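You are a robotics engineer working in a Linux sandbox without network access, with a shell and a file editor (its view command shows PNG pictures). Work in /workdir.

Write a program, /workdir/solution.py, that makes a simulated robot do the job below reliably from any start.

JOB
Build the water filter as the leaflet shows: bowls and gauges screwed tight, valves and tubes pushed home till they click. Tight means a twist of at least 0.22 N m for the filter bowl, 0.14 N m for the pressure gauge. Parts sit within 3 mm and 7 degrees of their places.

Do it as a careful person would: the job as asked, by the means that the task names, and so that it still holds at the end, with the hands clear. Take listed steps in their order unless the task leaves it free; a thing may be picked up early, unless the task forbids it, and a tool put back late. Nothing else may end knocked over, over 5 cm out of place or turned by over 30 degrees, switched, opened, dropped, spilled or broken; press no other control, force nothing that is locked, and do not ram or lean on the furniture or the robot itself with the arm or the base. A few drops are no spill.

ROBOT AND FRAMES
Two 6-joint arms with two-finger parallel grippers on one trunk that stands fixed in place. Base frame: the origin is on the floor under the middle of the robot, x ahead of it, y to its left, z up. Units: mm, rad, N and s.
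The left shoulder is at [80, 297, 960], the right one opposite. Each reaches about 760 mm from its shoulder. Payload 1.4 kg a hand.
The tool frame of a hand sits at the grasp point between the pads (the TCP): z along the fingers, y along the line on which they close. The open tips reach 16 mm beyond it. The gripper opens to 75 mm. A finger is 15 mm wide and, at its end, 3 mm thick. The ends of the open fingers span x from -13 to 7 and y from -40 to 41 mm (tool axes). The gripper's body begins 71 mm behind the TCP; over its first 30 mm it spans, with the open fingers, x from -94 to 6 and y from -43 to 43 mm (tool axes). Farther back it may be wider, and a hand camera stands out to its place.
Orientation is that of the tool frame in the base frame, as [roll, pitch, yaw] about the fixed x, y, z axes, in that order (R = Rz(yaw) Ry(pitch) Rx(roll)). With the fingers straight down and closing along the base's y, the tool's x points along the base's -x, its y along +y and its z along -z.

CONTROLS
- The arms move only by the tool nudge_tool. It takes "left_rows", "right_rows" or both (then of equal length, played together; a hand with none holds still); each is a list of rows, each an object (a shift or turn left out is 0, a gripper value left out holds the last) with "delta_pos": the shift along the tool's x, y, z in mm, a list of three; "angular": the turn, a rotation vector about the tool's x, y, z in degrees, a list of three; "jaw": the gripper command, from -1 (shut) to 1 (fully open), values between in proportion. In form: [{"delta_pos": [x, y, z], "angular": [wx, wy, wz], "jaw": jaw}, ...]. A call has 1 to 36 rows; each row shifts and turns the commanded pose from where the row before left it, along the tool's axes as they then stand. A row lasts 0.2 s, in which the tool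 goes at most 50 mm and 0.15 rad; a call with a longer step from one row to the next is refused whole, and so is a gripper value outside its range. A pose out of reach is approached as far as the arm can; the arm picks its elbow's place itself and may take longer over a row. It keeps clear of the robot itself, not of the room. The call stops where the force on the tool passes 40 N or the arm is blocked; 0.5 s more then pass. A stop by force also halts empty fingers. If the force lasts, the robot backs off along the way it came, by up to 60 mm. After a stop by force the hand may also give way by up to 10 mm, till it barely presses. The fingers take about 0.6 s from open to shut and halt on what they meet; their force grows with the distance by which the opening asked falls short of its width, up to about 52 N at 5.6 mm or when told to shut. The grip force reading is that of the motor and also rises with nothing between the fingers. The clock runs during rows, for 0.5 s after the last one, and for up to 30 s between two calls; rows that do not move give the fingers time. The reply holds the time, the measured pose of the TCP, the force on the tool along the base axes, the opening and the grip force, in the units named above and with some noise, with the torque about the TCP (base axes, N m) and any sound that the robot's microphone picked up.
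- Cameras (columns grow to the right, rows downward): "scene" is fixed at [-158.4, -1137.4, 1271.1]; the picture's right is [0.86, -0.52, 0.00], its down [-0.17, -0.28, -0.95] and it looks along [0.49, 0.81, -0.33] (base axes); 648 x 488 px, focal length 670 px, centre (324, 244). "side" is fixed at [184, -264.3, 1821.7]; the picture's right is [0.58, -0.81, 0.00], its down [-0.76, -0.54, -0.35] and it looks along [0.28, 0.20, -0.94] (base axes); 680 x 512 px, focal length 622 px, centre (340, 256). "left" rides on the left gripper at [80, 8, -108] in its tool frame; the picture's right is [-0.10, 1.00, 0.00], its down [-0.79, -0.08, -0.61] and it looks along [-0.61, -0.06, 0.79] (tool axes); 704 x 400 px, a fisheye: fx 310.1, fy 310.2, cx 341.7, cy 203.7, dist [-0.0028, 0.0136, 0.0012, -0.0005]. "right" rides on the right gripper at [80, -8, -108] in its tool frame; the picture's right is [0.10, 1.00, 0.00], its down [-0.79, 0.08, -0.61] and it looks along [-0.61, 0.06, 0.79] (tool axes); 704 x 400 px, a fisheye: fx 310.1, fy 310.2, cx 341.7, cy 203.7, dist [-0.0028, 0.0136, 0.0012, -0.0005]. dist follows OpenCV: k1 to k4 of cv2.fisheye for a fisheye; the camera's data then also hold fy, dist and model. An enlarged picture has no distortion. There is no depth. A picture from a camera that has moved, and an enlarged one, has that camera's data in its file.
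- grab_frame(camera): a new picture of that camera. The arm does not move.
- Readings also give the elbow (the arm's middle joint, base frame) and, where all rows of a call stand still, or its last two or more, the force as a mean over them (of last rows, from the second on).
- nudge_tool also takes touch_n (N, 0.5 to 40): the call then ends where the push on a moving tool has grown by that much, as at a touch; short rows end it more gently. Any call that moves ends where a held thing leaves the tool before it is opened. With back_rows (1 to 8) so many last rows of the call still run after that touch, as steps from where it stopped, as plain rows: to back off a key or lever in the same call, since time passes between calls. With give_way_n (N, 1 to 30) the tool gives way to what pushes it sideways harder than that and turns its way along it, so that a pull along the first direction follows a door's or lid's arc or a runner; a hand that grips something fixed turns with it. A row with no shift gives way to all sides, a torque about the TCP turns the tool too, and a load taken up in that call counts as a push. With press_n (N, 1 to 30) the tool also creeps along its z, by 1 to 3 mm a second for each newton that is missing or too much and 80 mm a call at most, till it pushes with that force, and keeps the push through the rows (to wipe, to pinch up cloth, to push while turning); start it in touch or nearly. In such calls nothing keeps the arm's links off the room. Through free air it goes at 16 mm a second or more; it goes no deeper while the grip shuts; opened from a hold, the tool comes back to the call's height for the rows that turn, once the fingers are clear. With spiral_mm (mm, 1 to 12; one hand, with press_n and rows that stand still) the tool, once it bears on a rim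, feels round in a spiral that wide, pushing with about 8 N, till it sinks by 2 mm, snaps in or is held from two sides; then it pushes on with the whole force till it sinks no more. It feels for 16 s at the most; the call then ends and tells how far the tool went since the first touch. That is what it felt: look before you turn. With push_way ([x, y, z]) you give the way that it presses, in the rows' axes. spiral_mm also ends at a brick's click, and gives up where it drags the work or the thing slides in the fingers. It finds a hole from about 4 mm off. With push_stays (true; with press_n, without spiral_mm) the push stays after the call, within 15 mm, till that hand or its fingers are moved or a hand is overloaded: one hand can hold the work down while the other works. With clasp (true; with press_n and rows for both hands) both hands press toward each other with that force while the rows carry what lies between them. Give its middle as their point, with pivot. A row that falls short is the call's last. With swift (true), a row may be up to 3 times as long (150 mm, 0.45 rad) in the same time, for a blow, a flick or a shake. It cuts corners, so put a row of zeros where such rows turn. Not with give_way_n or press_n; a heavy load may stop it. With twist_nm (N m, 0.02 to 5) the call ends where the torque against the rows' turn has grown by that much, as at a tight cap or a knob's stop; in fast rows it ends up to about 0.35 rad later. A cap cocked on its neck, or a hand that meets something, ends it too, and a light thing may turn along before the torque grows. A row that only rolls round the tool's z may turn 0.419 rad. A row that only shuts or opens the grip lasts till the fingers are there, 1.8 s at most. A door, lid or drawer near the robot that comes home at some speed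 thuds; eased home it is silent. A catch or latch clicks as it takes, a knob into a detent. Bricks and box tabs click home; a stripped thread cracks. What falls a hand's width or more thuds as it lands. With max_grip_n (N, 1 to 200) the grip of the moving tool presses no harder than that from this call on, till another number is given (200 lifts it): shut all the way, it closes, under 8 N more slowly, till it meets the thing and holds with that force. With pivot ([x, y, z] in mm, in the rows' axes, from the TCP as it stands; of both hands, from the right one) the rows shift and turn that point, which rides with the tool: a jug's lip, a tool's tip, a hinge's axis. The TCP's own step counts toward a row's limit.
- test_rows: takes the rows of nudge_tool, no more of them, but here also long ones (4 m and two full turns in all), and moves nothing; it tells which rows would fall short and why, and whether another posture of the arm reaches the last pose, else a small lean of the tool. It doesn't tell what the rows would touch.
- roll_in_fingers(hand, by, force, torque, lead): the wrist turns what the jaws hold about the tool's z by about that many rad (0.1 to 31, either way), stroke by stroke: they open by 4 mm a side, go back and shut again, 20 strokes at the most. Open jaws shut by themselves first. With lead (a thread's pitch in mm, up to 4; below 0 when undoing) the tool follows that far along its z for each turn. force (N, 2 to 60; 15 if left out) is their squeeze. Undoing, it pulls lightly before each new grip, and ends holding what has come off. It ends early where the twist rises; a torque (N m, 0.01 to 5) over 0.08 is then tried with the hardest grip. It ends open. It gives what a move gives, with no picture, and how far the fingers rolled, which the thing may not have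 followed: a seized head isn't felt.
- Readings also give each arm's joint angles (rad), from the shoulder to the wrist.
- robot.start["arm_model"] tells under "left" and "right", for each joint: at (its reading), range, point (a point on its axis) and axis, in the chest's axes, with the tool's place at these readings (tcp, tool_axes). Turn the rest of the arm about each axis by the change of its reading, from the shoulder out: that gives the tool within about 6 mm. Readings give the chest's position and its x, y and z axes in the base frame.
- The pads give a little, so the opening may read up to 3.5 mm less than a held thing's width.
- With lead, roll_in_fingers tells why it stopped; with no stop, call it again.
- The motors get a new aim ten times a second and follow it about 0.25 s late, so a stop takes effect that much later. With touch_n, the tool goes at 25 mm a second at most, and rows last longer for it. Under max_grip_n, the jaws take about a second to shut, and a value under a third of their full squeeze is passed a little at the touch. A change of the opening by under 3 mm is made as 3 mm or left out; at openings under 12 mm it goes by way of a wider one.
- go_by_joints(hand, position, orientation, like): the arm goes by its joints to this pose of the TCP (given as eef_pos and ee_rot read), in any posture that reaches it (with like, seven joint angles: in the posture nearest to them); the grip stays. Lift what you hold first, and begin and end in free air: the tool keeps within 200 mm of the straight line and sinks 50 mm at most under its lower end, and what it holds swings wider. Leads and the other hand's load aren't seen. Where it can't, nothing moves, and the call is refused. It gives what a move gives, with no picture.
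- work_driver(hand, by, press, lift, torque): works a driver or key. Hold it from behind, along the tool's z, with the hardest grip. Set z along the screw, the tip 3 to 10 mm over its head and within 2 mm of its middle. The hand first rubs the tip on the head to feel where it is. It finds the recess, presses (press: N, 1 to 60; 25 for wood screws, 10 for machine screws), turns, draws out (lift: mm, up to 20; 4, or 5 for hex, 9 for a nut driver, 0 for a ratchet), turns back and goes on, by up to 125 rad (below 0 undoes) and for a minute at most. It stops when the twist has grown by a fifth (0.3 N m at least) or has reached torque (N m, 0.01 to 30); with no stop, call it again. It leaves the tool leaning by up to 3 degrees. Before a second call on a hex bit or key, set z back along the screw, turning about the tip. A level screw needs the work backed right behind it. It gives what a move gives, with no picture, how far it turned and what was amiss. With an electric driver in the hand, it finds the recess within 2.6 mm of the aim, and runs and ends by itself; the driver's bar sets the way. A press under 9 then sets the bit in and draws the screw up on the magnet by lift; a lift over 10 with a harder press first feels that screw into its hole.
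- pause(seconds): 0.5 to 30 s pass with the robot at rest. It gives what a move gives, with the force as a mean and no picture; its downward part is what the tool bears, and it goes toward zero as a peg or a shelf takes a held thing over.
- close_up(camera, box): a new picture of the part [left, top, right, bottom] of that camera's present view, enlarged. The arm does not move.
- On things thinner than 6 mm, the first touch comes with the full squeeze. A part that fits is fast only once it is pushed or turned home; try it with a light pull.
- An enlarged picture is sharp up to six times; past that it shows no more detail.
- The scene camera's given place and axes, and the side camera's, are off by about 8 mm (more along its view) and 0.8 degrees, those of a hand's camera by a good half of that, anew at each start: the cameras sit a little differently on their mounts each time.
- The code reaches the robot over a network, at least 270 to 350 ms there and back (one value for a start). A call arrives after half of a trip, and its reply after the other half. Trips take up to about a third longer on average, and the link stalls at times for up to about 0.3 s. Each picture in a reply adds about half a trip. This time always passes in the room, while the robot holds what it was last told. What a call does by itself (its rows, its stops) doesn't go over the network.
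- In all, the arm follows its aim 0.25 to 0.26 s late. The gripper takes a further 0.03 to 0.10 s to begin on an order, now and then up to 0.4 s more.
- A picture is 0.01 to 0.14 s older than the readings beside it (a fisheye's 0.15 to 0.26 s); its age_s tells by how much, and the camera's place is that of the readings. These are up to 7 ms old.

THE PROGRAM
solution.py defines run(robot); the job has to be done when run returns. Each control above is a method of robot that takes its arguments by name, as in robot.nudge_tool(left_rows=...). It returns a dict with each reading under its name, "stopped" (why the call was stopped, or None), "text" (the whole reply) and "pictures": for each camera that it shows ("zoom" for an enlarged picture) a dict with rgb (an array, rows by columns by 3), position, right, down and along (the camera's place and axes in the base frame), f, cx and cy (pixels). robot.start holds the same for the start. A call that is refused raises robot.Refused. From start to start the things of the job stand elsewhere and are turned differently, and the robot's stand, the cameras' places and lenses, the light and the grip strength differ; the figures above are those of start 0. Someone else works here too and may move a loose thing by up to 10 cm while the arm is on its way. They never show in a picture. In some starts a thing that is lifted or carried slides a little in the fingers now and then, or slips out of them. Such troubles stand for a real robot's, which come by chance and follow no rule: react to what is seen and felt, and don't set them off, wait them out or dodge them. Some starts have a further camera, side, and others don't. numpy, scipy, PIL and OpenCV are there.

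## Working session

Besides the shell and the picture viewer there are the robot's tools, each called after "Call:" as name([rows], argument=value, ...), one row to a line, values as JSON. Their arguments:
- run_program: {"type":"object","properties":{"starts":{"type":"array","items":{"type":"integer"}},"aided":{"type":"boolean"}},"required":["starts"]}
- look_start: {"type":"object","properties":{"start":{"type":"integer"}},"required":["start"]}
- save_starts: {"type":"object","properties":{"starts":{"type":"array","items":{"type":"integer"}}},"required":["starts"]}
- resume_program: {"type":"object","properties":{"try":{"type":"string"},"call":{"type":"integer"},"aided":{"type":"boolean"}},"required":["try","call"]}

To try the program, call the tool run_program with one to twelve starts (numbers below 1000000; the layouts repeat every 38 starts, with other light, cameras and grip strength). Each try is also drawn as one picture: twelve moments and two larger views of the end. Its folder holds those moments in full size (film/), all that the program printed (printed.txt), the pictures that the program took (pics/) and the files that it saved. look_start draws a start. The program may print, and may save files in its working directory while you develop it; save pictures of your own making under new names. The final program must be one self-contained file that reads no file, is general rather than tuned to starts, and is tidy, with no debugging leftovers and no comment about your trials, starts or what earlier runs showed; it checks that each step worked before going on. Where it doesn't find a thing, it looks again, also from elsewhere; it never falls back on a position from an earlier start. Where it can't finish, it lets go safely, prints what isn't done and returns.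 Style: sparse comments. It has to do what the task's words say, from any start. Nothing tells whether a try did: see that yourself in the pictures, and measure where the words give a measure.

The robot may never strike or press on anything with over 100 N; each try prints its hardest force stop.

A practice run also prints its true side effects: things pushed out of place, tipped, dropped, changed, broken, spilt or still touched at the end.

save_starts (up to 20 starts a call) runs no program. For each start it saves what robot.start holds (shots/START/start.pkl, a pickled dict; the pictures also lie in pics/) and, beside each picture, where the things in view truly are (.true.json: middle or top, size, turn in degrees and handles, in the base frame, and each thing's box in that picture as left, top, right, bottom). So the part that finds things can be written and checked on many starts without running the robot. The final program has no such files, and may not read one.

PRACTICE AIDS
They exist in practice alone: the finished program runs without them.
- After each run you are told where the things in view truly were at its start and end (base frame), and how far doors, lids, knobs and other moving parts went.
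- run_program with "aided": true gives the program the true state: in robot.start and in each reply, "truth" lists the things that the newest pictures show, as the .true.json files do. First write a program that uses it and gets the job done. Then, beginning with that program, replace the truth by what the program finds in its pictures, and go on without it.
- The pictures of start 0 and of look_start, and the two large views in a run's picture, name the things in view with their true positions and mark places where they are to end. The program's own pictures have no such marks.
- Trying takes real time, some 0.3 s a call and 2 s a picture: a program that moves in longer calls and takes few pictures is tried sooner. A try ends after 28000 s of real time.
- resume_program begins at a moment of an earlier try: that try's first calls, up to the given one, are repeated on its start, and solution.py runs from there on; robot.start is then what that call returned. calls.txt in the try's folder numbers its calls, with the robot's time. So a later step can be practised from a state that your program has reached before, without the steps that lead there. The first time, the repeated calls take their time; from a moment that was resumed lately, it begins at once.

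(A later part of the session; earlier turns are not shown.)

Call:
run_program(starts=[22,23,24,25,26,27])

```text
start 22: the program ran to its end; ended at 2976 s after 1287 calls; force stops 1, the hardest at 40 N; side effects: none; picture: runs/080_start22/film.png
truly, at the start (base frame, mm): bowl gasket middle [465.0, -77.0, 755.0], turned -90.0 degrees; sediment cartridge middle [538.0, 101.0, 782.0], turned -153.0 degrees; bowl gasket middle [465.0, -165.0, 755.0], turned -90.0 degrees; carbon cartridge middle [468.0, 179.0, 782.0], turned -6.0 degrees; bowl gasket middle [465.0, -253.0, 755.0], turned -90.0 degrees; polishing cartridge middle [488.0, -1.0, 782.0], turned -172.0 degrees; filter bowl middle [501.0, -346.0, 767.0], turned -19.0 degrees; filter bowl middle [412.0, -443.0, 767.0], turned -48.0 degrees; filter bowl middle [465.0, -540.0, 767.0], turned 63.0 degrees; pressure gauge middle [464.0, 301.0, 757.0], turned -156.0 degrees; inlet valve middle [661.0, 205.0, 751.0], turned 68.0 degrees; inlet tube middle [542.0, -530.0, 781.0], turned -90.0 degrees; pressure gauge middle [398.0, 126.0, 757.0], turned 15.0 degrees; outlet valve middle [704.0, -531.0, 751.0], turned -83.0 degrees; outlet tube middle [598.0, -530.0, 781.0], turned -90.0 degrees
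truly, at the end (base frame, mm): bowl gasket middle [623.0, -85.0, 773.0], turned -175.0 degrees; sediment cartridge middle [623.0, -85.0, 832.0], turned 177.0 degrees; bowl gasket middle [623.0, -165.0, 773.0], turned -165.0 degrees; carbon cartridge middle [623.0, -165.0, 832.0], turned -51.0 degrees; bowl gasket middle [623.0, -245.0, 773.0], turned -168.0 degrees; polishing cartridge middle [622.0, -245.0, 832.0], turned -173.0 degrees; filter bowl middle [623.0, -85.0, 840.0], turned 148.0 degrees; filter bowl middle [623.0, -165.0, 840.0], turned 178.0 degrees; filter bowl middle [623.0, -245.0, 840.0], turned -159.0 degrees; pressure gauge middle [644.0, -313.0, 787.0], turned -50.0 degrees; inlet valve middle [578.0, -17.0, 798.0], turned -91.0 degrees; inlet tube middle [582.0, -17.0, 842.0], turned -61.0 degrees; pressure gauge middle [644.0, -17.0, 787.0], turned -83.0 degrees; outlet valve middle [578.0, -313.0, 798.0], turned -90.0 degrees; outlet tube middle [582.0, -313.0, 842.0], turned -68.0 degrees
The water filter is built.

start 23: the program ran to its end; ended at 3202 s after 1335 calls; force stops 0; side effects: none; picture: runs/080_start23/film.png
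truly, at the start (base frame, mm): bowl gasket middle [365.0, 123.0, 755.0], turned -90.0 degrees; sediment cartridge middle [584.0, 495.0, 782.0], turned 150.0 degrees; bowl gasket middle [365.0, 35.0, 755.0], turned -90.0 degrees; carbon cartridge middle [398.0, 274.0, 782.0], turned 113.0 degrees; bowl gasket middle [365.0, -53.0, 755.0], turned -90.0 degrees; polishing cartridge middle [306.0, 221.0, 782.0], turned 57.0 degrees; filter bowl middle [470.0, -260.0, 767.0], turned -32.0 degrees; filter bowl middle [304.0, -160.0, 767.0], turned -75.0 degrees; filter bowl middle [643.0, -328.0, 767.0], turned 90.0 degrees; pressure gauge middle [381.0, 511.0, 757.0], turned -102.0 degrees; inlet valve middle [519.0, 303.0, 751.0], turned -95.0 degrees; inlet tube middle [442.0, -330.0, 781.0], turned -90.0 degrees; pressure gauge middle [305.0, 303.0, 757.0], turned -83.0 degrees; outlet valve middle [411.0, -151.0, 751.0], turned 60.0 degrees; outlet tube middle [498.0, -330.0, 781.0], turned -90.0 degrees
truly, at the end (base frame, mm): bowl gasket middle [523.0, 115.0, 773.0], turned -17.0 degrees; sediment cartridge middle [523.0, 114.0, 832.0], turned 135.0 degrees; bowl gasket middle [523.0, 35.0, 773.0], turned -58.0 degrees; carbon cartridge middle [523.0, 34.0, 832.0], turned 78.0 degrees; bowl gasket middle [523.0, -45.0, 773.0], turned -138.0 degrees; polishing cartridge middle [523.0, -45.0, 832.0], turned -11.0 degrees; filter bowl middle [523.0, -45.0, 840.0], turned -171.0 degrees; filter bowl middle [523.0, 115.0, 840.0], turned -153.0 degrees; filter bowl middle [523.0, 35.0, 840.0], turned -128.0 degrees; pressure gauge middle [544.0, -113.0, 787.0], turned -87.0 degrees; inlet valve middle [478.0, 183.0, 798.0], turned -90.0 degrees; inlet tube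 middle [482.0, 183.0, 842.0], turned -74.0 degrees; pressure gauge middle [544.0, 183.0, 787.0], turned -105.0 degrees; outlet valve middle [478.0, -113.0, 798.0], turned -90.0 degrees; outlet tube middle [482.0, -113.0, 842.0], turned -88.0 degrees
Trying again: the carbon cartridge has slid in the fingers.
The water filter is built.

start 24: the program ran to its end; ended at 3341 s after 1412 calls; force stops 0; side effects: none; picture: runs/080_start24/film.png
truly, at the start (base frame, mm): bowl gasket middle [365.0, 23.0, 755.0], turned -90.0 degrees; sediment cartridge middle [575.0, 181.0, 782.0], turned 92.0 degrees; bowl gasket middle [365.0, -65.0, 755.0], turned -90.0 degrees; carbon cartridge middle [433.0, 360.0, 782.0], turned 70.0 degrees; bowl gasket middle [365.0, -153.0, 755.0], turned -90.0 degrees; polishing cartridge middle [376.0, 200.0, 782.0], turned 121.0 degrees; filter bowl middle [660.0, -393.0, 767.0], turned 23.0 degrees; filter bowl middle [444.0, -317.0, 767.0], turned 129.0 degrees; filter bowl middle [454.0, -483.0, 767.0], turned 168.0 degrees; pressure gauge middle [471.0, 198.0, 757.0], turned 82.0 degrees; inlet valve middle [401.0, 127.0, 751.0], turned 100.0 degrees; inlet tube middle [442.0, -430.0, 781.0], turned -90.0 degrees; pressure gauge middle [625.0, 260.0, 757.0], turned 124.0 degrees; outlet valve middle [327.0, -393.0, 751.0], turned -56.0 degrees; outlet tube middle [498.0, -430.0, 781.0], turned -90.0 degrees
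truly, at the end (base frame, mm): bowl gasket middle [523.0, 15.0, 773.0], turned -32.0 degrees; sediment cartridge middle [523.0, 15.0, 832.0], turned 47.0 degrees; bowl gasket middle [524.0, -65.0, 773.0], turned -136.0 degrees; carbon cartridge middle [522.0, -65.0, 832.0], turned 27.0 degrees; bowl gasket middle [523.0, -145.0, 773.0], turned -61.0 degrees; polishing cartridge middle [523.0, -145.0, 832.0], turned 92.0 degrees; filter bowl middle [523.0, -65.0, 840.0], turned 142.0 degrees; filter bowl middle [523.0, 15.0, 840.0], turned -174.0 degrees; filter bowl middle [523.0, -145.0, 839.0], turned -69.0 degrees; pressure gauge middle [544.0, 83.0, 787.0], turned 7.0 degrees; inlet valve middle [478.0, 83.0, 798.0], turned -91.0 degrees; inlet tube middle [482.0, 83.0, 842.0], turned -47.0 degrees; pressure gauge middle [544.0, -213.0, 787.0], turned 126.0 degrees; outlet valve middle [478.0, -213.0, 798.0], turned -90.0 degrees; outlet tube middle [482.0, -213.0, 842.0], turned -90.0 degrees
Trying again: the gauge is not as it was.
The water filter is built.

start 25: the program ran to its end; ended at 3118 s after 1304 calls; force stops 0; side effects: none; picture: runs/080_start25/film.png
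truly, at the start (base frame, mm): bowl gasket middle [365.0, 123.0, 755.0], turned -90.0 degrees; sediment cartridge middle [405.0, 195.0, 782.0], turned -52.0 degrees; bowl gasket middle [365.0, 35.0, 755.0], turned -90.0 degrees; carbon cartridge middle [494.0, 364.0, 782.0], turned -32.0 degrees; bowl gasket middle [365.0, -53.0, 755.0], turned -90.0 degrees; polishing cartridge middle [579.0, 402.0, 782.0], turned -4.0 degrees; filter bowl middle [359.0, -379.0, 767.0], turned 41.0 degrees; filter bowl middle [466.0, -176.0, 767.0], turned 170.0 degrees; filter bowl middle [334.0, -147.0, 767.0], turned -32.0 degrees; pressure gauge middle [352.0, 322.0, 757.0], turned -166.0 degrees; inlet valve middle [437.0, 460.0, 751.0], turned -174.0 degrees; inlet tube middle [442.0, -330.0, 781.0], turned -90.0 degrees; pressure gauge middle [701.0, 402.0, 757.0], turned 75.0 degrees; outlet valve middle [526.0, -403.0, 751.0], turned -140.0 degrees; outlet tube middle [498.0, -330.0, 781.0], turned -90.0 degrees
truly, at the end (base frame, mm): bowl gasket middle [523.0, 115.0, 773.0], turned -120.0 degrees; sediment cartridge middle [522.0, 115.0, 832.0], turned -49.0 degrees; bowl gasket middle [522.0, 35.0, 773.0], turned -41.0 degrees; carbon cartridge middle [523.0, 34.0, 832.0], turned -33.0 degrees; bowl gasket middle [523.0, -45.0, 773.0], turned -151.0 degrees; polishing cartridge middle [524.0, -45.0, 832.0], turned -64.0 degrees; filter bowl middle [523.0, -45.0, 839.0], turned -144.0 degrees; filter bowl middle [523.0, 115.0, 839.0], turned 61.0 degrees; filter bowl middle [523.0, 35.0, 839.0], turned 128.0 degrees; pressure gauge middle [544.0, 183.0, 787.0], turned -122.0 degrees; inlet valve middle [478.0, 183.0, 798.0], turned -91.0 degrees; inlet tube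 middle [482.0, 183.0, 842.0], turned -75.0 degrees; pressure gauge middle [544.0, -113.0, 787.0], turned 106.0 degrees; outlet valve middle [478.0, -113.0, 798.0], turned -90.0 degrees; outlet tube middle [482.0, -113.0, 842.0], turned -88.0 degrees
The water filter is built.

start 26: the program ran to its end; ended at 3714 s after 1629 calls; force stops 0; side effects: none; picture: runs/080_start26/film.png
truly, at the start (base frame, mm): bowl gasket middle [465.0, 123.0, 755.0], turned -90.0 degrees; sediment cartridge middle [493.0, 236.0, 782.0], turned 76.0 degrees; bowl gasket middle [465.0, 35.0, 755.0], turned -90.0 degrees; carbon cartridge middle [539.0, 7.0, 782.0], turned 145.0 degrees; bowl gasket middle [465.0, -53.0, 755.0], turned -90.0 degrees; polishing cartridge middle [627.0, 359.0, 782.0], turned 169.0 degrees; filter bowl middle [423.0, -268.0, 767.0], turned -155.0 degrees; filter bowl middle [385.0, -387.0, 767.0], turned 66.0 degrees; filter bowl middle [500.0, -417.0, 767.0], turned -160.0 degrees; pressure gauge middle [558.0, 299.0, 757.0], turned 70.0 degrees; inlet valve middle [678.0, 291.0, 751.0], turned -84.0 degrees; inlet tube middle [542.0, -330.0, 781.0], turned -90.0 degrees; pressure gauge middle [381.0, 284.0, 757.0], turned 145.0 degrees; outlet valve middle [457.0, -146.0, 751.0], turned 141.0 degrees; outlet tube middle [598.0, -330.0, 781.0], turned -90.0 degrees
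truly, at the end (base frame, mm): bowl gasket middle [623.0, 115.0, 773.0], turned -27.0 degrees; sediment cartridge middle [624.0, 115.0, 832.0], turned 75.0 degrees; bowl gasket middle [623.0, 35.0, 773.0], turned -46.0 degrees; carbon cartridge middle [623.0, 35.0, 832.0], turned 130.0 degrees; bowl gasket middle [623.0, -45.0, 773.0], turned -166.0 degrees; polishing cartridge middle [622.0, -45.0, 832.0], turned 138.0 degrees; filter bowl middle [623.0, 115.0, 839.0], turned 85.0 degrees; filter bowl middle [623.0, -45.0, 839.0], turned -155.0 degrees; filter bowl middle [623.0, 35.0, 839.0], turned -177.0 degrees; pressure gauge middle [644.0, 183.0, 787.0], turned -20.0 degrees; inlet valve middle [578.0, 183.0, 798.0], turned -90.0 degrees; inlet tube middle [582.0, 183.0, 842.0], turned -31.0 degrees; pressure gauge middle [644.0, -113.0, 787.0], turned 130.0 degrees; outlet valve middle [578.0, -113.0, 798.0], turned -90.0 degrees; outlet tube middle [582.0, -113.0, 842.0], turned -90.0 degrees
The water filter is built.

start 27: the program ran to its end; ended at 3044 s after 1281 calls; force stops 0; side effects: none; picture: runs/080_start27/film.png
truly, at the start (base frame, mm): bowl gasket middle [365.0, 123.0, 755.0], turned -90.0 degrees; sediment cartridge middle [418.0, 352.0, 782.0], turned -70.0 degrees; bowl gasket middle [365.0, 35.0, 755.0], turned -90.0 degrees; carbon cartridge middle [354.0, 224.0, 782.0], turned 96.0 degrees; bowl gasket middle [365.0, -53.0, 755.0], turned -90.0 degrees; polishing cartridge middle [448.0, 433.0, 782.0], turned 120.0 degrees; filter bowl middle [537.0, -399.0, 767.0], turned 159.0 degrees; filter bowl middle [322.0, -231.0, 767.0], turned -104.0 degrees; filter bowl middle [514.0, -226.0, 767.0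], turned -138.0 degrees; pressure gauge middle [720.0, 300.0, 757.0], turned -28.0 degrees; inlet valve middle [348.0, 334.0, 751.0], turned 16.0 degrees; inlet tube middle [442.0, -330.0, 781.0], turned -90.0 degrees; pressure gauge middle [313.0, 493.0, 757.0], turned 169.0 degrees; outlet valve middle [423.0, -10.0, 751.0], turned 121.0 degrees; outlet tube middle [498.0, -330.0, 781.0], turned -90.0 degrees
truly, at the end (base frame, mm): bowl gasket middle [523.0, 114.0, 773.0], turned -121.0 degrees; sediment cartridge middle [523.0, 114.0, 832.0], turned -85.0 degrees; bowl gasket middle [523.0, 36.0, 773.0], turned -45.0 degrees; carbon cartridge middle [522.0, 35.0, 832.0], turned 66.0 degrees; bowl gasket middle [523.0, -45.0, 773.0], turned -127.0 degrees; polishing cartridge middle [523.0, -45.0, 832.0], turned 120.0 degrees; filter bowl middle [523.0, -45.0, 839.0], turned -62.0 degrees; filter bowl middle [523.0, 35.0, 839.0], turned -169.0 degrees; filter bowl middle [523.0, 115.0, 839.0], turned 149.0 degrees; pressure gauge middle [544.0, 183.0, 787.0], turned -65.0 degrees; inlet valve middle [478.0, 183.0, 798.0], turned -91.0 degrees; inlet tube middle [482.0, 183.0, 842.0], turned -76.0 degrees; pressure gauge middle [544.0, -113.0, 787.0], turned -160.0 degrees; outlet valve middle [478.0, -113.0, 798.0], turned -90.0 degrees; outlet tube middle [482.0, -113.0, 842.0], turned -90.0 degrees
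The water filter is built.
```

View /workdir/runs/080_start22/film.png

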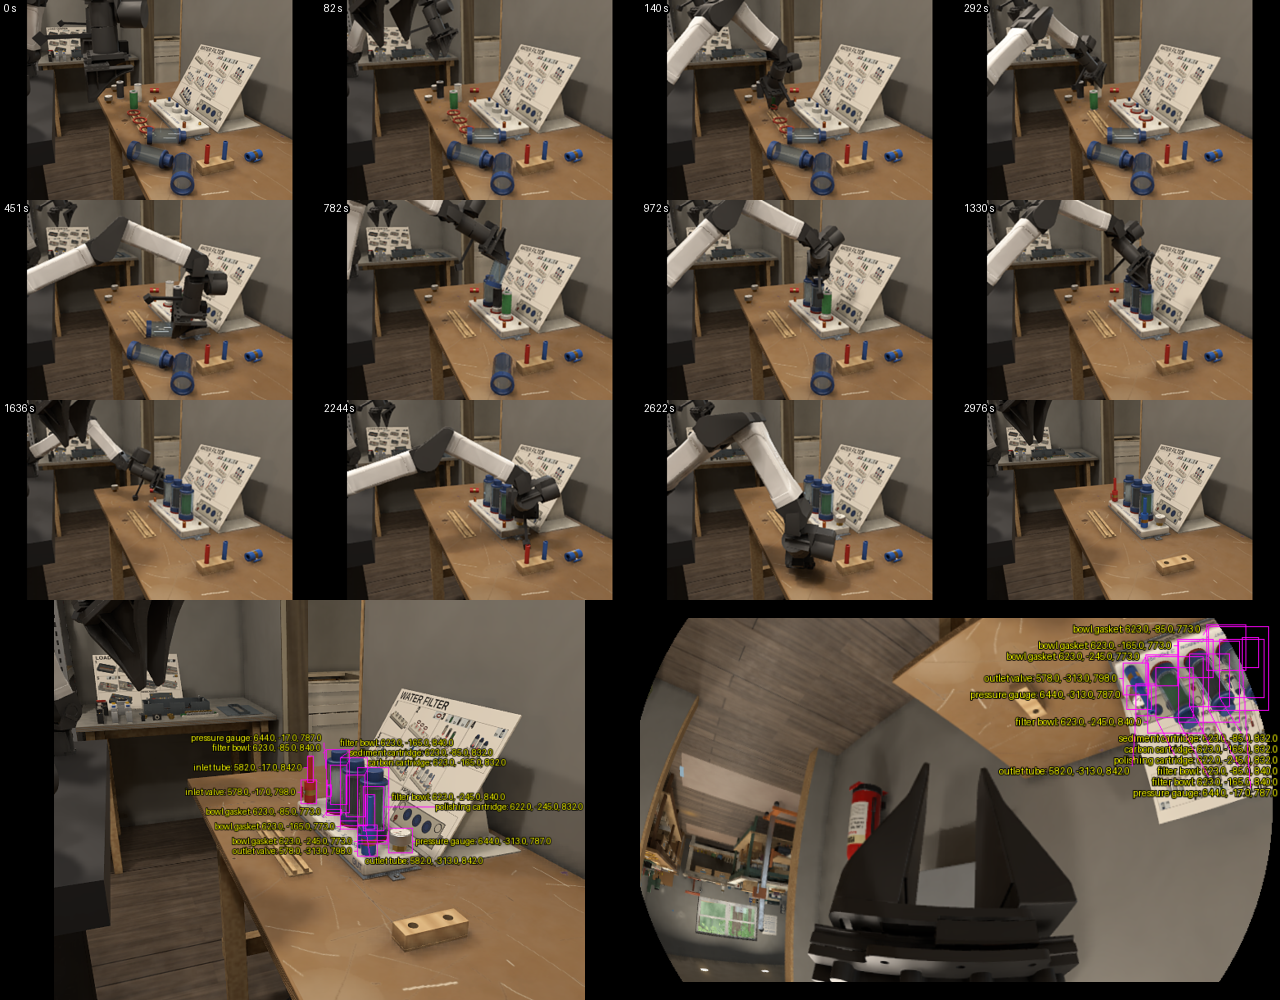

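```bash
cd /workdir; ls runs/080_start22 runs/080_start22/film; head -5 runs/080_start22/calls.txt | cut -c1-300; cat runs/080_start22/printed.txt; grep -n -i "force\b\|stopped" runs/080_start22/calls.txt | cut -c1-200 | head -20
```

```text
runs/080_start22:
calls.txt
film
film.png
pics
printed.txt
solution.py

runs/080_start22/film:
00_0s.png
01_82s.png
02_140s.png
03_292s.png
04_451s.png
05_782s.png
06_972s.png
07_1330s.png
08_1636s.png
09_2244s.png
10_2622s.png
11_2976s.png
1 3.1 s nudge_tool
2 5.9 s nudge_tool
3 6.2 s close_up
4 10.7 s nudge_tool
5 10.9 s close_up
The water filter is built.
```

Call:
run_program(starts=[28,29,30,31,32,33,34,35,36,37])

```text
start 28: the program ran to its end; ended at 3016 s after 1290 calls; force stops 0; side effects: none; picture: runs/081_start28/film.png
truly, at the start (base frame, mm): bowl gasket middle [365.0, -27.0, 755.0], turned -90.0 degrees; sediment cartridge middle [465.0, 259.0, 782.0], turned -19.0 degrees; bowl gasket middle [365.0, -115.0, 755.0], turned -90.0 degrees; carbon cartridge middle [596.0, 205.0, 782.0], turned 111.0 degrees; bowl gasket middle [365.0, -203.0, 755.0], turned -90.0 degrees; polishing cartridge middle [613.0, 280.0, 782.0], turned 107.0 degrees; filter bowl middle [331.0, -412.0, 767.0], turned -87.0 degrees; filter bowl middle [600.0, -499.0, 767.0], turned 64.0 degrees; filter bowl middle [361.0, -295.0, 767.0], turned -10.0 degrees; pressure gauge middle [372.0, 343.0, 757.0], turned -122.0 degrees; inlet valve middle [314.0, 111.0, 751.0], turned -115.0 degrees; inlet tube middle [442.0, -480.0, 781.0], turned -90.0 degrees; pressure gauge middle [399.0, 97.0, 757.0], turned 157.0 degrees; outlet valve middle [395.0, -600.0, 751.0], turned -139.0 degrees; outlet tube middle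 [498.0, -480.0, 781.0], turned -90.0 degrees
truly, at the end (base frame, mm): bowl gasket middle [523.0, -35.0, 773.0], turned -150.0 degrees; sediment cartridge middle [522.0, -35.0, 832.0], turned -48.0 degrees; bowl gasket middle [524.0, -115.0, 773.0], turned -62.0 degrees; carbon cartridge middle [522.0, -115.0, 832.0], turned 96.0 degrees; bowl gasket middle [523.0, -194.0, 773.0], turned -76.0 degrees; polishing cartridge middle [523.0, -196.0, 832.0], turned 146.0 degrees; filter bowl middle [523.0, -115.0, 840.0], turned 156.0 degrees; filter bowl middle [523.0, -195.0, 840.0], turned -130.0 degrees; filter bowl middle [523.0, -35.0, 840.0], turned 165.0 degrees; pressure gauge middle [544.0, -263.0, 787.0], turned -62.0 degrees; inlet valve middle [478.0, 33.0, 798.0], turned -91.0 degrees; inlet tube middle [482.0, 33.0, 842.0], turned -90.0 degrees; pressure gauge middle [544.0, 33.0, 787.0], turned 23.0 degrees; outlet valve middle [478.0, -263.0, 798.0], turned -89.0 degrees; outlet tube middle [482.0, -263.0, 842.0], turned -88.0 degrees
Trying again: the inlet valve slipped out of the fingers.
Trying again: the outlet valve slipped out of the fingers.
The water filter is built.

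start 29: the program ran to its end; ended at 3632 s after 1535 calls; force stops 0; side effects: none; picture: runs/081_start29/film.png
truly, at the start (base frame, mm): bowl gasket middle [465.0, 73.0, 755.0], turned -90.0 degrees; sediment cartridge middle [691.0, 248.0, 782.0], turned 128.0 degrees; bowl gasket middle [465.0, -15.0, 755.0], turned -90.0 degrees; carbon cartridge middle [441.0, 452.0, 782.0], turned -147.0 degrees; bowl gasket middle [465.0, -103.0, 755.0], turned -90.0 degrees; polishing cartridge middle [531.0, 453.0, 782.0], turned 148.0 degrees; filter bowl middle [482.0, -289.0, 767.0], turned 56.0 degrees; filter bowl middle [760.0, -327.0, 767.0], turned -36.0 degrees; filter bowl middle [657.0, -465.0, 767.0], turned 173.0 degrees; pressure gauge middle [458.0, 158.0, 757.0], turned -119.0 degrees; inlet valve middle [503.0, 344.0, 751.0], turned -145.0 degrees; inlet tube middle [542.0, -380.0, 781.0], turned -90.0 degrees; pressure gauge middle [490.0, 253.0, 757.0], turned 16.0 degrees; outlet valve middle [382.0, -63.0, 751.0], turned 147.0 degrees; outlet tube middle [598.0, -380.0, 781.0], turned -90.0 degrees
truly, at the end (base frame, mm): bowl gasket middle [623.0, 65.0, 773.0], turned -21.0 degrees; sediment cartridge middle [623.0, 64.0, 832.0], turned 129.0 degrees; bowl gasket middle [623.0, -15.0, 773.0], turned -20.0 degrees; carbon cartridge middle [623.0, -15.0, 832.0], turned -162.0 degrees; bowl gasket middle [623.0, -95.0, 773.0], turned -153.0 degrees; polishing cartridge middle [623.0, -95.0, 832.0], turned 134.0 degrees; filter bowl middle [623.0, 65.0, 839.0], turned -169.0 degrees; filter bowl middle [623.0, -15.0, 839.0], turned 145.0 degrees; filter bowl middle [623.0, -95.0, 839.0], turned -18.0 degrees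; pressure gauge middle [644.0, 133.0, 787.0], turned -179.0 degrees; inlet valve middle [578.0, 133.0, 798.0], turned -91.0 degrees; inlet tube middle [582.0, 133.0, 842.0], turned -43.0 degrees; pressure gauge middle [644.0, -163.0, 787.0], turned 23.0 degrees; outlet valve middle [578.0, -163.0, 798.0], turned -90.0 degrees; outlet tube middle [582.0, -163.0, 842.0], turned -90.0 degrees
The water filter is built.

start 30: the program ran to its end; ended at 1814 s after 812 calls; force stops 0; side effects: none; picture: runs/081_start30/film.png
truly, at the start (base frame, mm): bowl gasket middle [365.0, 73.0, 755.0], turned -90.0 degrees; sediment cartridge middle [301.0, 362.0, 782.0], turned -99.0 degrees; bowl gasket middle [365.0, -15.0, 755.0], turned -90.0 degrees; carbon cartridge middle [686.0, 325.0, 782.0], turned -53.0 degrees; bowl gasket middle [365.0, -103.0, 755.0], turned -90.0 degrees; polishing cartridge middle [378.0, 346.0, 782.0], turned 23.0 degrees; filter bowl middle [616.0, -449.0, 767.0], turned -3.0 degrees; filter bowl middle [489.0, -269.0, 767.0], turned 179.0 degrees; filter bowl middle [443.0, -483.0, 767.0], turned 164.0 degrees; pressure gauge middle [510.0, 244.0, 757.0], turned 19.0 degrees; inlet valve middle [365.0, 186.0, 751.0], turned 69.0 degrees; inlet tube middle [442.0, -380.0, 781.0], turned -90.0 degrees; pressure gauge middle [405.0, 272.0, 757.0], turned -92.0 degrees; outlet valve middle [288.0, -295.0, 751.0], turned 178.0 degrees; outlet tube middle [498.0, -380.0, 781.0], turned -90.0 degrees
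truly, at the end (base frame, mm): bowl gasket middle [523.0, 65.0, 773.0], turned 13.0 degrees; sediment cartridge middle [515.0, -25.0, 838.0], turned 133.0 degrees; bowl gasket middle [523.0, -15.0, 773.0], turned -149.0 degrees; carbon cartridge middle [722.0, 321.0, 782.0], turned -39.0 degrees; bowl gasket middle [523.0, -95.0, 773.0], turned 102.0 degrees; polishing cartridge middle [523.0, -96.0, 832.0], turned -78.0 degrees; filter bowl middle [616.0, -449.0, 767.0], turned -3.0 degrees; filter bowl middle [489.0, -269.0, 767.0], turned 179.0 degrees; filter bowl middle [443.0, -483.0, 767.0], turned 164.0 degrees; pressure gauge middle [510.0, 244.0, 757.0], turned 19.0 degrees; inlet valve middle [365.0, 186.0, 751.0], turned 69.0 degrees; inlet tube middle [442.0, -380.0, 781.0], turned -90.0 degrees; pressure gauge middle [405.0, 272.0, 757.0], turned -92.0 degrees; outlet valve middle [288.0, -295.0, 751.0], turned 178.0 degrees; outlet tube middle [498.0, -380.0, 781.0], turned -90.0 degrees
truly, parts that move: breaker panel door turns from 0 (shut) to 120 (open) degrees: 0 at the start, 0 to 0 on the way, 0 at the end
Trying again: no way to draw the sediment cartridge in.
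Trying again: no way to draw the sediment cartridge in.
Trying again: the carbon cartridge is not in its seat.
Trying again: the hand is held back.
Trying again: no way to draw the sediment cartridge in.
Trying again: the sediment cartridge is not as it was.
Trying again: the hand is held back.
Trying again: the hand is held back.
Trying again: the sediment cartridge is not as it was.
Trying again: the sediment cartridge is not as it was.
Trying again: the hand is held back.
Trying again: the hand is held back.
Trying again: the sediment cartridge is not as it was.
Trying again: no way to draw the sediment cartridge in.
Trying again: the hand is held back.
Trying again: the hand is held back.
Not fitted: sediment cartridge, carbon cartridge, bowl, bowl, bowl, gauge, gauge, inlet valve, outlet valve, inlet tube, outlet tube.

start 31: the program ran to its end; ended at 3218 s after 1484 calls; force stops 0; side effects: none; picture: runs/081_start31/film.png
truly, at the start (base frame, mm): bowl gasket middle [415.0, 73.0, 755.0], turned -90.0 degrees; sediment cartridge middle [524.0, 355.0, 782.0], turned -83.0 degrees; bowl gasket middle [415.0, -15.0, 755.0], turned -90.0 degrees; carbon cartridge middle [473.0, 233.0, 782.0], turned -4.0 degrees; bowl gasket middle [415.0, -103.0, 755.0], turned -90.0 degrees; polishing cartridge middle [390.0, 193.0, 782.0], turned 33.0 degrees; filter bowl middle [537.0, -284.0, 767.0], turned 41.0 degrees; filter bowl middle [411.0, -367.0, 767.0], turned -98.0 degrees; filter bowl middle [378.0, -192.0, 767.0], turned -42.0 degrees; pressure gauge middle [398.0, 355.0, 757.0], turned 126.0 degrees; inlet valve middle [544.0, 235.0, 751.0], turned -137.0 degrees; inlet tube middle [492.0, -380.0, 781.0], turned -90.0 degrees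; pressure gauge middle [733.0, 268.0, 757.0], turned -54.0 degrees; outlet valve middle [674.0, -331.0, 751.0], turned -52.0 degrees; outlet tube middle [548.0, -380.0, 781.0], turned -90.0 degrees
truly, at the end (base frame, mm): bowl gasket middle [574.0, 65.0, 773.0], turned -22.0 degrees; sediment cartridge middle [573.0, 65.0, 832.0], turned -112.0 degrees; bowl gasket middle [573.0, -15.0, 773.0], turned -147.0 degrees; carbon cartridge middle [573.0, -16.0, 832.0], turned -50.0 degrees; bowl gasket middle [573.0, -95.0, 773.0], turned -153.0 degrees; polishing cartridge middle [573.0, -95.0, 832.0], turned 3.0 degrees; filter bowl middle [573.0, -15.0, 839.0], turned 177.0 degrees; filter bowl middle [573.0, -95.0, 839.0], turned 176.0 degrees; filter bowl middle [573.0, 65.0, 839.0], turned -174.0 degrees; pressure gauge middle [594.0, -163.0, 787.0], turned 149.0 degrees; inlet valve middle [528.0, 133.0, 798.0], turned -90.0 degrees; inlet tube middle [532.0, 133.0, 842.0], turned -45.0 degrees; pressure gauge middle [594.0, 133.0, 787.0], turned -129.0 degrees; outlet valve middle [528.0, -163.0, 798.0], turned -90.0 degrees; outlet tube middle [532.0, -163.0, 842.0], turned -89.0 degrees
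The water filter is built.

start 32: the program ran to its end; ended at 3319 s after 1367 calls; force stops 0; side effects: none; picture: runs/081_start32/film.png
truly, at the start (base frame, mm): bowl gasket middle [415.0, -27.0, 755.0], turned -90.0 degrees; sediment cartridge middle [641.0, 185.0, 782.0], turned -116.0 degrees; bowl gasket middle [415.0, -115.0, 755.0], turned -90.0 degrees; carbon cartridge middle [709.0, 146.0, 782.0], turned -46.0 degrees; bowl gasket middle [415.0, -203.0, 755.0], turned -90.0 degrees; polishing cartridge middle [565.0, 281.0, 782.0], turned 25.0 degrees; filter bowl middle [448.0, -354.0, 767.0], turned -57.0 degrees; filter bowl middle [353.0, -364.0, 767.0], turned -79.0 degrees; filter bowl middle [641.0, -436.0, 767.0], turned 62.0 degrees; pressure gauge middle [376.0, 96.0, 757.0], turned 167.0 degrees; inlet valve middle [465.0, 230.0, 751.0], turned 74.0 degrees; inlet tube middle [492.0, -480.0, 781.0], turned -90.0 degrees; pressure gauge middle [541.0, 187.0, 757.0], turned 173.0 degrees; outlet valve middle [559.0, -591.0, 751.0], turned -157.0 degrees; outlet tube middle [548.0, -480.0, 781.0], turned -90.0 degrees
truly, at the end (base frame, mm): bowl gasket middle [573.0, -36.0, 773.0], turned -151.0 degrees; sediment cartridge middle [573.0, -36.0, 832.0], turned -145.0 degrees; bowl gasket middle [573.0, -115.0, 773.0], turned -163.0 degrees; carbon cartridge middle [572.0, -115.0, 832.0], turned -53.0 degrees; bowl gasket middle [573.0, -195.0, 773.0], turned -151.0 degrees; polishing cartridge middle [574.0, -195.0, 832.0], turned 25.0 degrees; filter bowl middle [573.0, -35.0, 839.0], turned 162.0 degrees; filter bowl middle [573.0, -115.0, 839.0], turned 155.0 degrees; filter bowl middle [573.0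, -195.0, 839.0], turned 171.0 degrees; pressure gauge middle [594.0, -263.0, 787.0], turned -162.0 degrees; inlet valve middle [528.0, 33.0, 798.0], turned -90.0 degrees; inlet tube middle [532.0, 33.0, 842.0], turned -76.0 degrees; pressure gauge middle [594.0, 33.0, 787.0], turned 97.0 degrees; outlet valve middle [528.0, -263.0, 798.0], turned -90.0 degrees; outlet tube middle [532.0, -263.0, 842.0], turned -64.0 degrees
Trying again: the gauge is not as it was.
The water filter is built.

start 33: the program ran to its end; ended at 2945 s after 1243 calls; force stops 0; side effects: none; picture: runs/081_start33/film.png
truly, at the start (base frame, mm): bowl gasket middle [415.0, 123.0, 755.0], turned -90.0 degrees; sediment cartridge middle [608.0, 519.0, 782.0], turned -66.0 degrees; bowl gasket middle [415.0, 35.0, 755.0], turned -90.0 degrees; carbon cartridge middle [525.0, 425.0, 782.0], turned -52.0 degrees; bowl gasket middle [415.0, -53.0, 755.0], turned -90.0 degrees; polishing cartridge middle [386.0, 276.0, 782.0], turned -80.0 degrees; filter bowl middle [415.0, -198.0, 767.0], turned 106.0 degrees; filter bowl middle [439.0, -345.0, 804.0], turned 77.0 degrees; filter bowl middle [687.0, -264.0, 767.0], turned -56.0 degrees; pressure gauge middle [461.0, 278.0, 757.0], turned -101.0 degrees; inlet valve middle [378.0, 209.0, 751.0], turned -58.0 degrees; inlet tube middle [492.0, -330.0, 781.0], turned -90.0 degrees; pressure gauge middle [400.0, 362.0, 757.0], turned -73.0 degrees; outlet valve middle [502.0, -413.0, 751.0], turned -1.0 degrees; outlet tube middle [548.0, -330.0, 781.0], turned -90.0 degrees
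truly, at the end (base frame, mm): bowl gasket middle [573.0, 115.0, 773.0], turned -22.0 degrees; sediment cartridge middle [573.0, 114.0, 832.0], turned -66.0 degrees; bowl gasket middle [573.0, 35.0, 773.0], turned -18.0 degrees; carbon cartridge middle [573.0, 34.0, 832.0], turned -50.0 degrees; bowl gasket middle [573.0, -45.0, 773.0], turned -151.0 degrees; polishing cartridge middle [573.0, -46.0, 832.0], turned -141.0 degrees; filter bowl middle [573.0, 115.0, 839.0], turned -137.0 degrees; filter bowl middle [573.0, -45.0, 839.0], turned 74.0 degrees; filter bowl middle [573.0, 35.0, 839.0], turned 171.0 degrees; pressure gauge middle [594.0, 183.0, 787.0], turned -177.0 degrees; inlet valve middle [528.0, 183.0, 798.0], turned -90.0 degrees; inlet tube middle [532.0, 183.0, 842.0], turned -59.0 degrees; pressure gauge middle [594.0, -113.0, 787.0], turned -59.0 degrees; outlet valve middle [528.0, -113.0, 798.0], turned -90.0 degrees; outlet tube middle [532.0, -113.0, 842.0], turned -75.0 degrees
The water filter is built.

start 34: the program ran to its end; ended at 2911 s after 1211 calls; force stops 0; side effects: none; picture: runs/081_start34/film.png
truly, at the start (base frame, mm): bowl gasket middle [365.0, 123.0, 755.0], turned -90.0 degrees; sediment cartridge middle [734.0, 385.0, 782.0], turned -26.0 degrees; bowl gasket middle [365.0, 35.0, 755.0], turned -90.0 degrees; carbon cartridge middle [369.0, 233.0, 782.0], turned 120.0 degrees; bowl gasket middle [365.0, -53.0, 755.0], turned -90.0 degrees; polishing cartridge middle [548.0, 481.0, 782.0], turned 160.0 degrees; filter bowl middle [582.0, -362.0, 767.0], turned 107.0 degrees; filter bowl middle [614.0, -239.0, 767.0], turned -170.0 degrees; filter bowl middle [368.0, -158.0,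 767.0], turned -162.0 degrees; pressure gauge middle [411.0, 312.0, 757.0], turned 7.0 degrees; inlet valve middle [313.0, 328.0, 751.0], turned 75.0 degrees; inlet tube middle [442.0, -330.0, 781.0], turned -90.0 degrees; pressure gauge middle [426.0, 470.0, 757.0], turned -120.0 degrees; outlet valve middle [374.0, -279.0, 751.0], turned 92.0 degrees; outlet tube middle [498.0, -330.0, 781.0], turned -90.0 degrees
truly, at the end (base frame, mm): bowl gasket middle [523.0, 115.0, 773.0], turned 7.0 degrees; sediment cartridge middle [524.0, 115.0, 832.0], turned -34.0 degrees; bowl gasket middle [523.0, 35.0, 773.0], turned -31.0 degrees; carbon cartridge middle [523.0, 34.0, 832.0], turned 120.0 degrees; bowl gasket middle [523.0, -45.0, 773.0], turned -137.0 degrees; polishing cartridge middle [522.0, -46.0, 832.0], turned 100.0 degrees; filter bowl middle [523.0, -45.0, 839.0], turned -173.0 degrees; filter bowl middle [523.0, 35.0, 839.0], turned 177.0 degrees; filter bowl middle [523.0, 115.0, 839.0], turned 154.0 degrees; pressure gauge middle [544.0, 183.0, 787.0], turned -98.0 degrees; inlet valve middle [478.0, 183.0, 798.0], turned -91.0 degrees; inlet tube middle [482.0, 183.0, 842.0], turned -74.0 degrees; pressure gauge middle [544.0, -113.0, 787.0], turned -105.0 degrees; outlet valve middle [478.0, -113.0, 798.0], turned -90.0 degrees; outlet tube middle [482.0, -113.0, 842.0], turned -91.0 degrees
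The water filter is built.

start 35: the program ran to its end; ended at 3138 s after 1298 calls; force stops 0; side effects: none; picture: runs/081_start35/film.png
truly, at the start (base frame, mm): bowl gasket middle [365.0, 123.0, 755.0], turned -90.0 degrees; sediment cartridge middle [516.0, 337.0, 782.0], turned -177.0 degrees; bowl gasket middle [365.0, 35.0, 755.0], turned -90.0 degrees; carbon cartridge middle [441.0, 253.0, 782.0], turned -20.0 degrees; bowl gasket middle [365.0, -53.0, 755.0], turned -90.0 degrees; polishing cartridge middle [352.0, 206.0, 782.0], turned -121.0 degrees; filter bowl middle [350.0, -387.0, 767.0], turned -29.0 degrees; filter bowl middle [669.0, -390.0, 767.0], turned 31.0 degrees; filter bowl middle [481.0, -235.0, 767.0], turned -25.0 degrees; pressure gauge middle [374.0, 325.0, 757.0], turned 98.0 degrees; inlet valve middle [435.0, 91.0, 751.0], turned 50.0 degrees; inlet tube middle [442.0, -330.0, 781.0], turned -90.0 degrees; pressure gauge middle [589.0, 360.0, 757.0], turned 9.0 degrees; outlet valve middle [371.0, -193.0, 751.0], turned -87.0 degrees; outlet tube middle [498.0, -330.0, 781.0], turned -90.0 degrees
truly, at the end (base frame, mm): bowl gasket middle [524.0, 115.0, 773.0], turned 62.0 degrees; sediment cartridge middle [524.0, 115.0, 832.0], turned 154.0 degrees; bowl gasket middle [523.0, 35.0, 773.0], turned -30.0 degrees; carbon cartridge middle [524.0, 35.0, 832.0], turned -20.0 degrees; bowl gasket middle [523.0, -45.0, 773.0], turned -121.0 degrees; polishing cartridge middle [523.0, -45.0, 832.0], turned -31.0 degrees; filter bowl middle [523.0, -45.0, 839.0], turned 162.0 degrees; filter bowl middle [523.0, 35.0, 839.0], turned 162.0 degrees; filter bowl middle [523.0, 115.0, 839.0],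 turned 162.0 degrees; pressure gauge middle [544.0, -113.0, 787.0], turned 113.0 degrees; inlet valve middle [478.0, 183.0, 798.0], turned -91.0 degrees; inlet tube middle [482.0, 183.0, 842.0], turned -73.0 degrees; pressure gauge middle [544.0, 183.0, 787.0], turned -95.0 degrees; outlet valve middle [478.0, -113.0, 798.0], turned -91.0 degrees; outlet tube middle [482.0, -113.0, 842.0], turned -90.0 degrees
Trying again: the hand was stopped while turning the bowl.
Trying again: the hand was stopped while turning the bowl.
The water filter is built.

start 36: the program ran to its end; ended at 3123 s after 1297 calls; force stops 0; side effects: none; picture: runs/081_start36/film.png
truly, at the start (base frame, mm): bowl gasket middle [365.0, 23.0, 755.0], turned -90.0 degrees; sediment cartridge middle [624.0, 386.0, 782.0], turned 4.0 degrees; bowl gasket middle [365.0, -65.0, 755.0], turned -90.0 degrees; carbon cartridge middle [657.0, 269.0, 782.0], turned -112.0 degrees; bowl gasket middle [365.0, -153.0, 755.0], turned -90.0 degrees; polishing cartridge middle [321.0, 295.0, 782.0], turned 38.0 degrees; filter bowl middle [669.0, -342.0, 767.0], turned -2.0 degrees; filter bowl middle [540.0, -479.0, 767.0], turned 70.0 degrees; filter bowl middle [346.0, -362.0, 767.0], turned 174.0 degrees; pressure gauge middle [573.0, 208.0, 757.0], turned -72.0 degrees; inlet valve middle [352.0, 119.0, 751.0], turned -115.0 degrees; inlet tube middle [442.0, -430.0, 781.0], turned -90.0 degrees; pressure gauge middle [362.0, 204.0, 757.0], turned -69.0 degrees; outlet valve middle [445.0, -502.0, 751.0], turned 56.0 degrees; outlet tube middle [498.0, -430.0, 781.0], turned -90.0 degrees
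truly, at the end (base frame, mm): bowl gasket middle [523.0, 15.0, 773.0], turned -30.0 degrees; sediment cartridge middle [523.0, 15.0, 832.0], turned 5.0 degrees; bowl gasket middle [523.0, -65.0, 773.0], turned -153.0 degrees; carbon cartridge middle [522.0, -65.0, 832.0], turned -172.0 degrees; bowl gasket middle [523.0, -145.0, 773.0], turned -61.0 degrees; polishing cartridge middle [522.0, -145.0, 832.0], turned -20.0 degrees; filter bowl middle [523.0, 15.0, 839.0], turned -175.0 degrees; filter bowl middle [523.0, -65.0, 839.0], turned -159.0 degrees; filter bowl middle [523.0, -145.0, 839.0], turned 116.0 degrees; pressure gauge middle [544.0, 83.0, 787.0], turned -162.0 degrees; inlet valve middle [478.0, 83.0, 798.0], turned -91.0 degrees; inlet tube middle [482.0, 83.0, 842.0], turned -80.0 degrees; pressure gauge middle [544.0, -213.0, 787.0], turned -39.0 degrees; outlet valve middle [478.0, -213.0, 798.0], turned -89.0 degrees; outlet tube middle [482.0, -213.0, 842.0], turned -90.0 degrees
Trying again: the bowl slipped out of the fingers.
The water filter is built.

start 37: the program ran to its end; ended at 2930 s after 1213 calls; force stops 0; side effects: none; picture: runs/081_start37/film.png
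truly, at the start (base frame, mm): bowl gasket middle [365.0, 123.0, 755.0], turned -90.0 degrees; sediment cartridge middle [418.0, 219.0, 782.0], turned -116.0 degrees; bowl gasket middle [365.0, 35.0, 755.0], turned -90.0 degrees; carbon cartridge middle [329.0, 458.0, 782.0], turned 102.0 degrees; bowl gasket middle [365.0, -53.0, 755.0], turned -90.0 degrees; polishing cartridge middle [352.0, 210.0, 782.0], turned -63.0 degrees; filter bowl middle [383.0, -395.0, 767.0], turned 161.0 degrees; filter bowl middle [414.0, -236.0, 767.0], turned 161.0 degrees; filter bowl middle [623.0, -453.0, 767.0], turned -169.0 degrees; pressure gauge middle [555.0, 394.0, 757.0], turned 97.0 degrees; inlet valve middle [375.0, 358.0, 751.0], turned -25.0 degrees; inlet tube middle [442.0, -330.0, 781.0], turned -90.0 degrees; pressure gauge middle [446.0, 439.0, 757.0], turned -126.0 degrees; outlet valve middle [692.0, -292.0, 751.0], turned -39.0 degrees; outlet tube middle [498.0, -330.0, 781.0], turned -90.0 degrees
truly, at the end (base frame, mm): bowl gasket middle [523.0, 114.0, 773.0], turned -173.0 degrees; sediment cartridge middle [523.0, 115.0, 832.0], turned -131.0 degrees; bowl gasket middle [523.0, 35.0, 773.0], turned -37.0 degrees; carbon cartridge middle [523.0, 35.0, 832.0], turned 13.0 degrees; bowl gasket middle [523.0, -45.0, 773.0], turned -166.0 degrees; polishing cartridge middle [522.0, -45.0, 832.0], turned -154.0 degrees; filter bowl middle [523.0, 35.0, 839.0], turned -17.0 degrees; filter bowl middle [523.0, 115.0, 840.0], turned 51.0 degrees; filter bowl middle [523.0, -45.0, 840.0], turned 163.0 degrees; pressure gauge middle [544.0, 183.0, 787.0], turned 22.0 degrees; inlet valve middle [478.0, 183.0, 798.0], turned -90.0 degrees; inlet tube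 middle [482.0, 183.0, 842.0], turned -76.0 degrees; pressure gauge middle [544.0, -113.0, 787.0], turned -50.0 degrees; outlet valve middle [478.0, -113.0, 798.0], turned -90.0 degrees; outlet tube middle [482.0, -113.0, 842.0], turned -90.0 degrees
The water filter is built.
```

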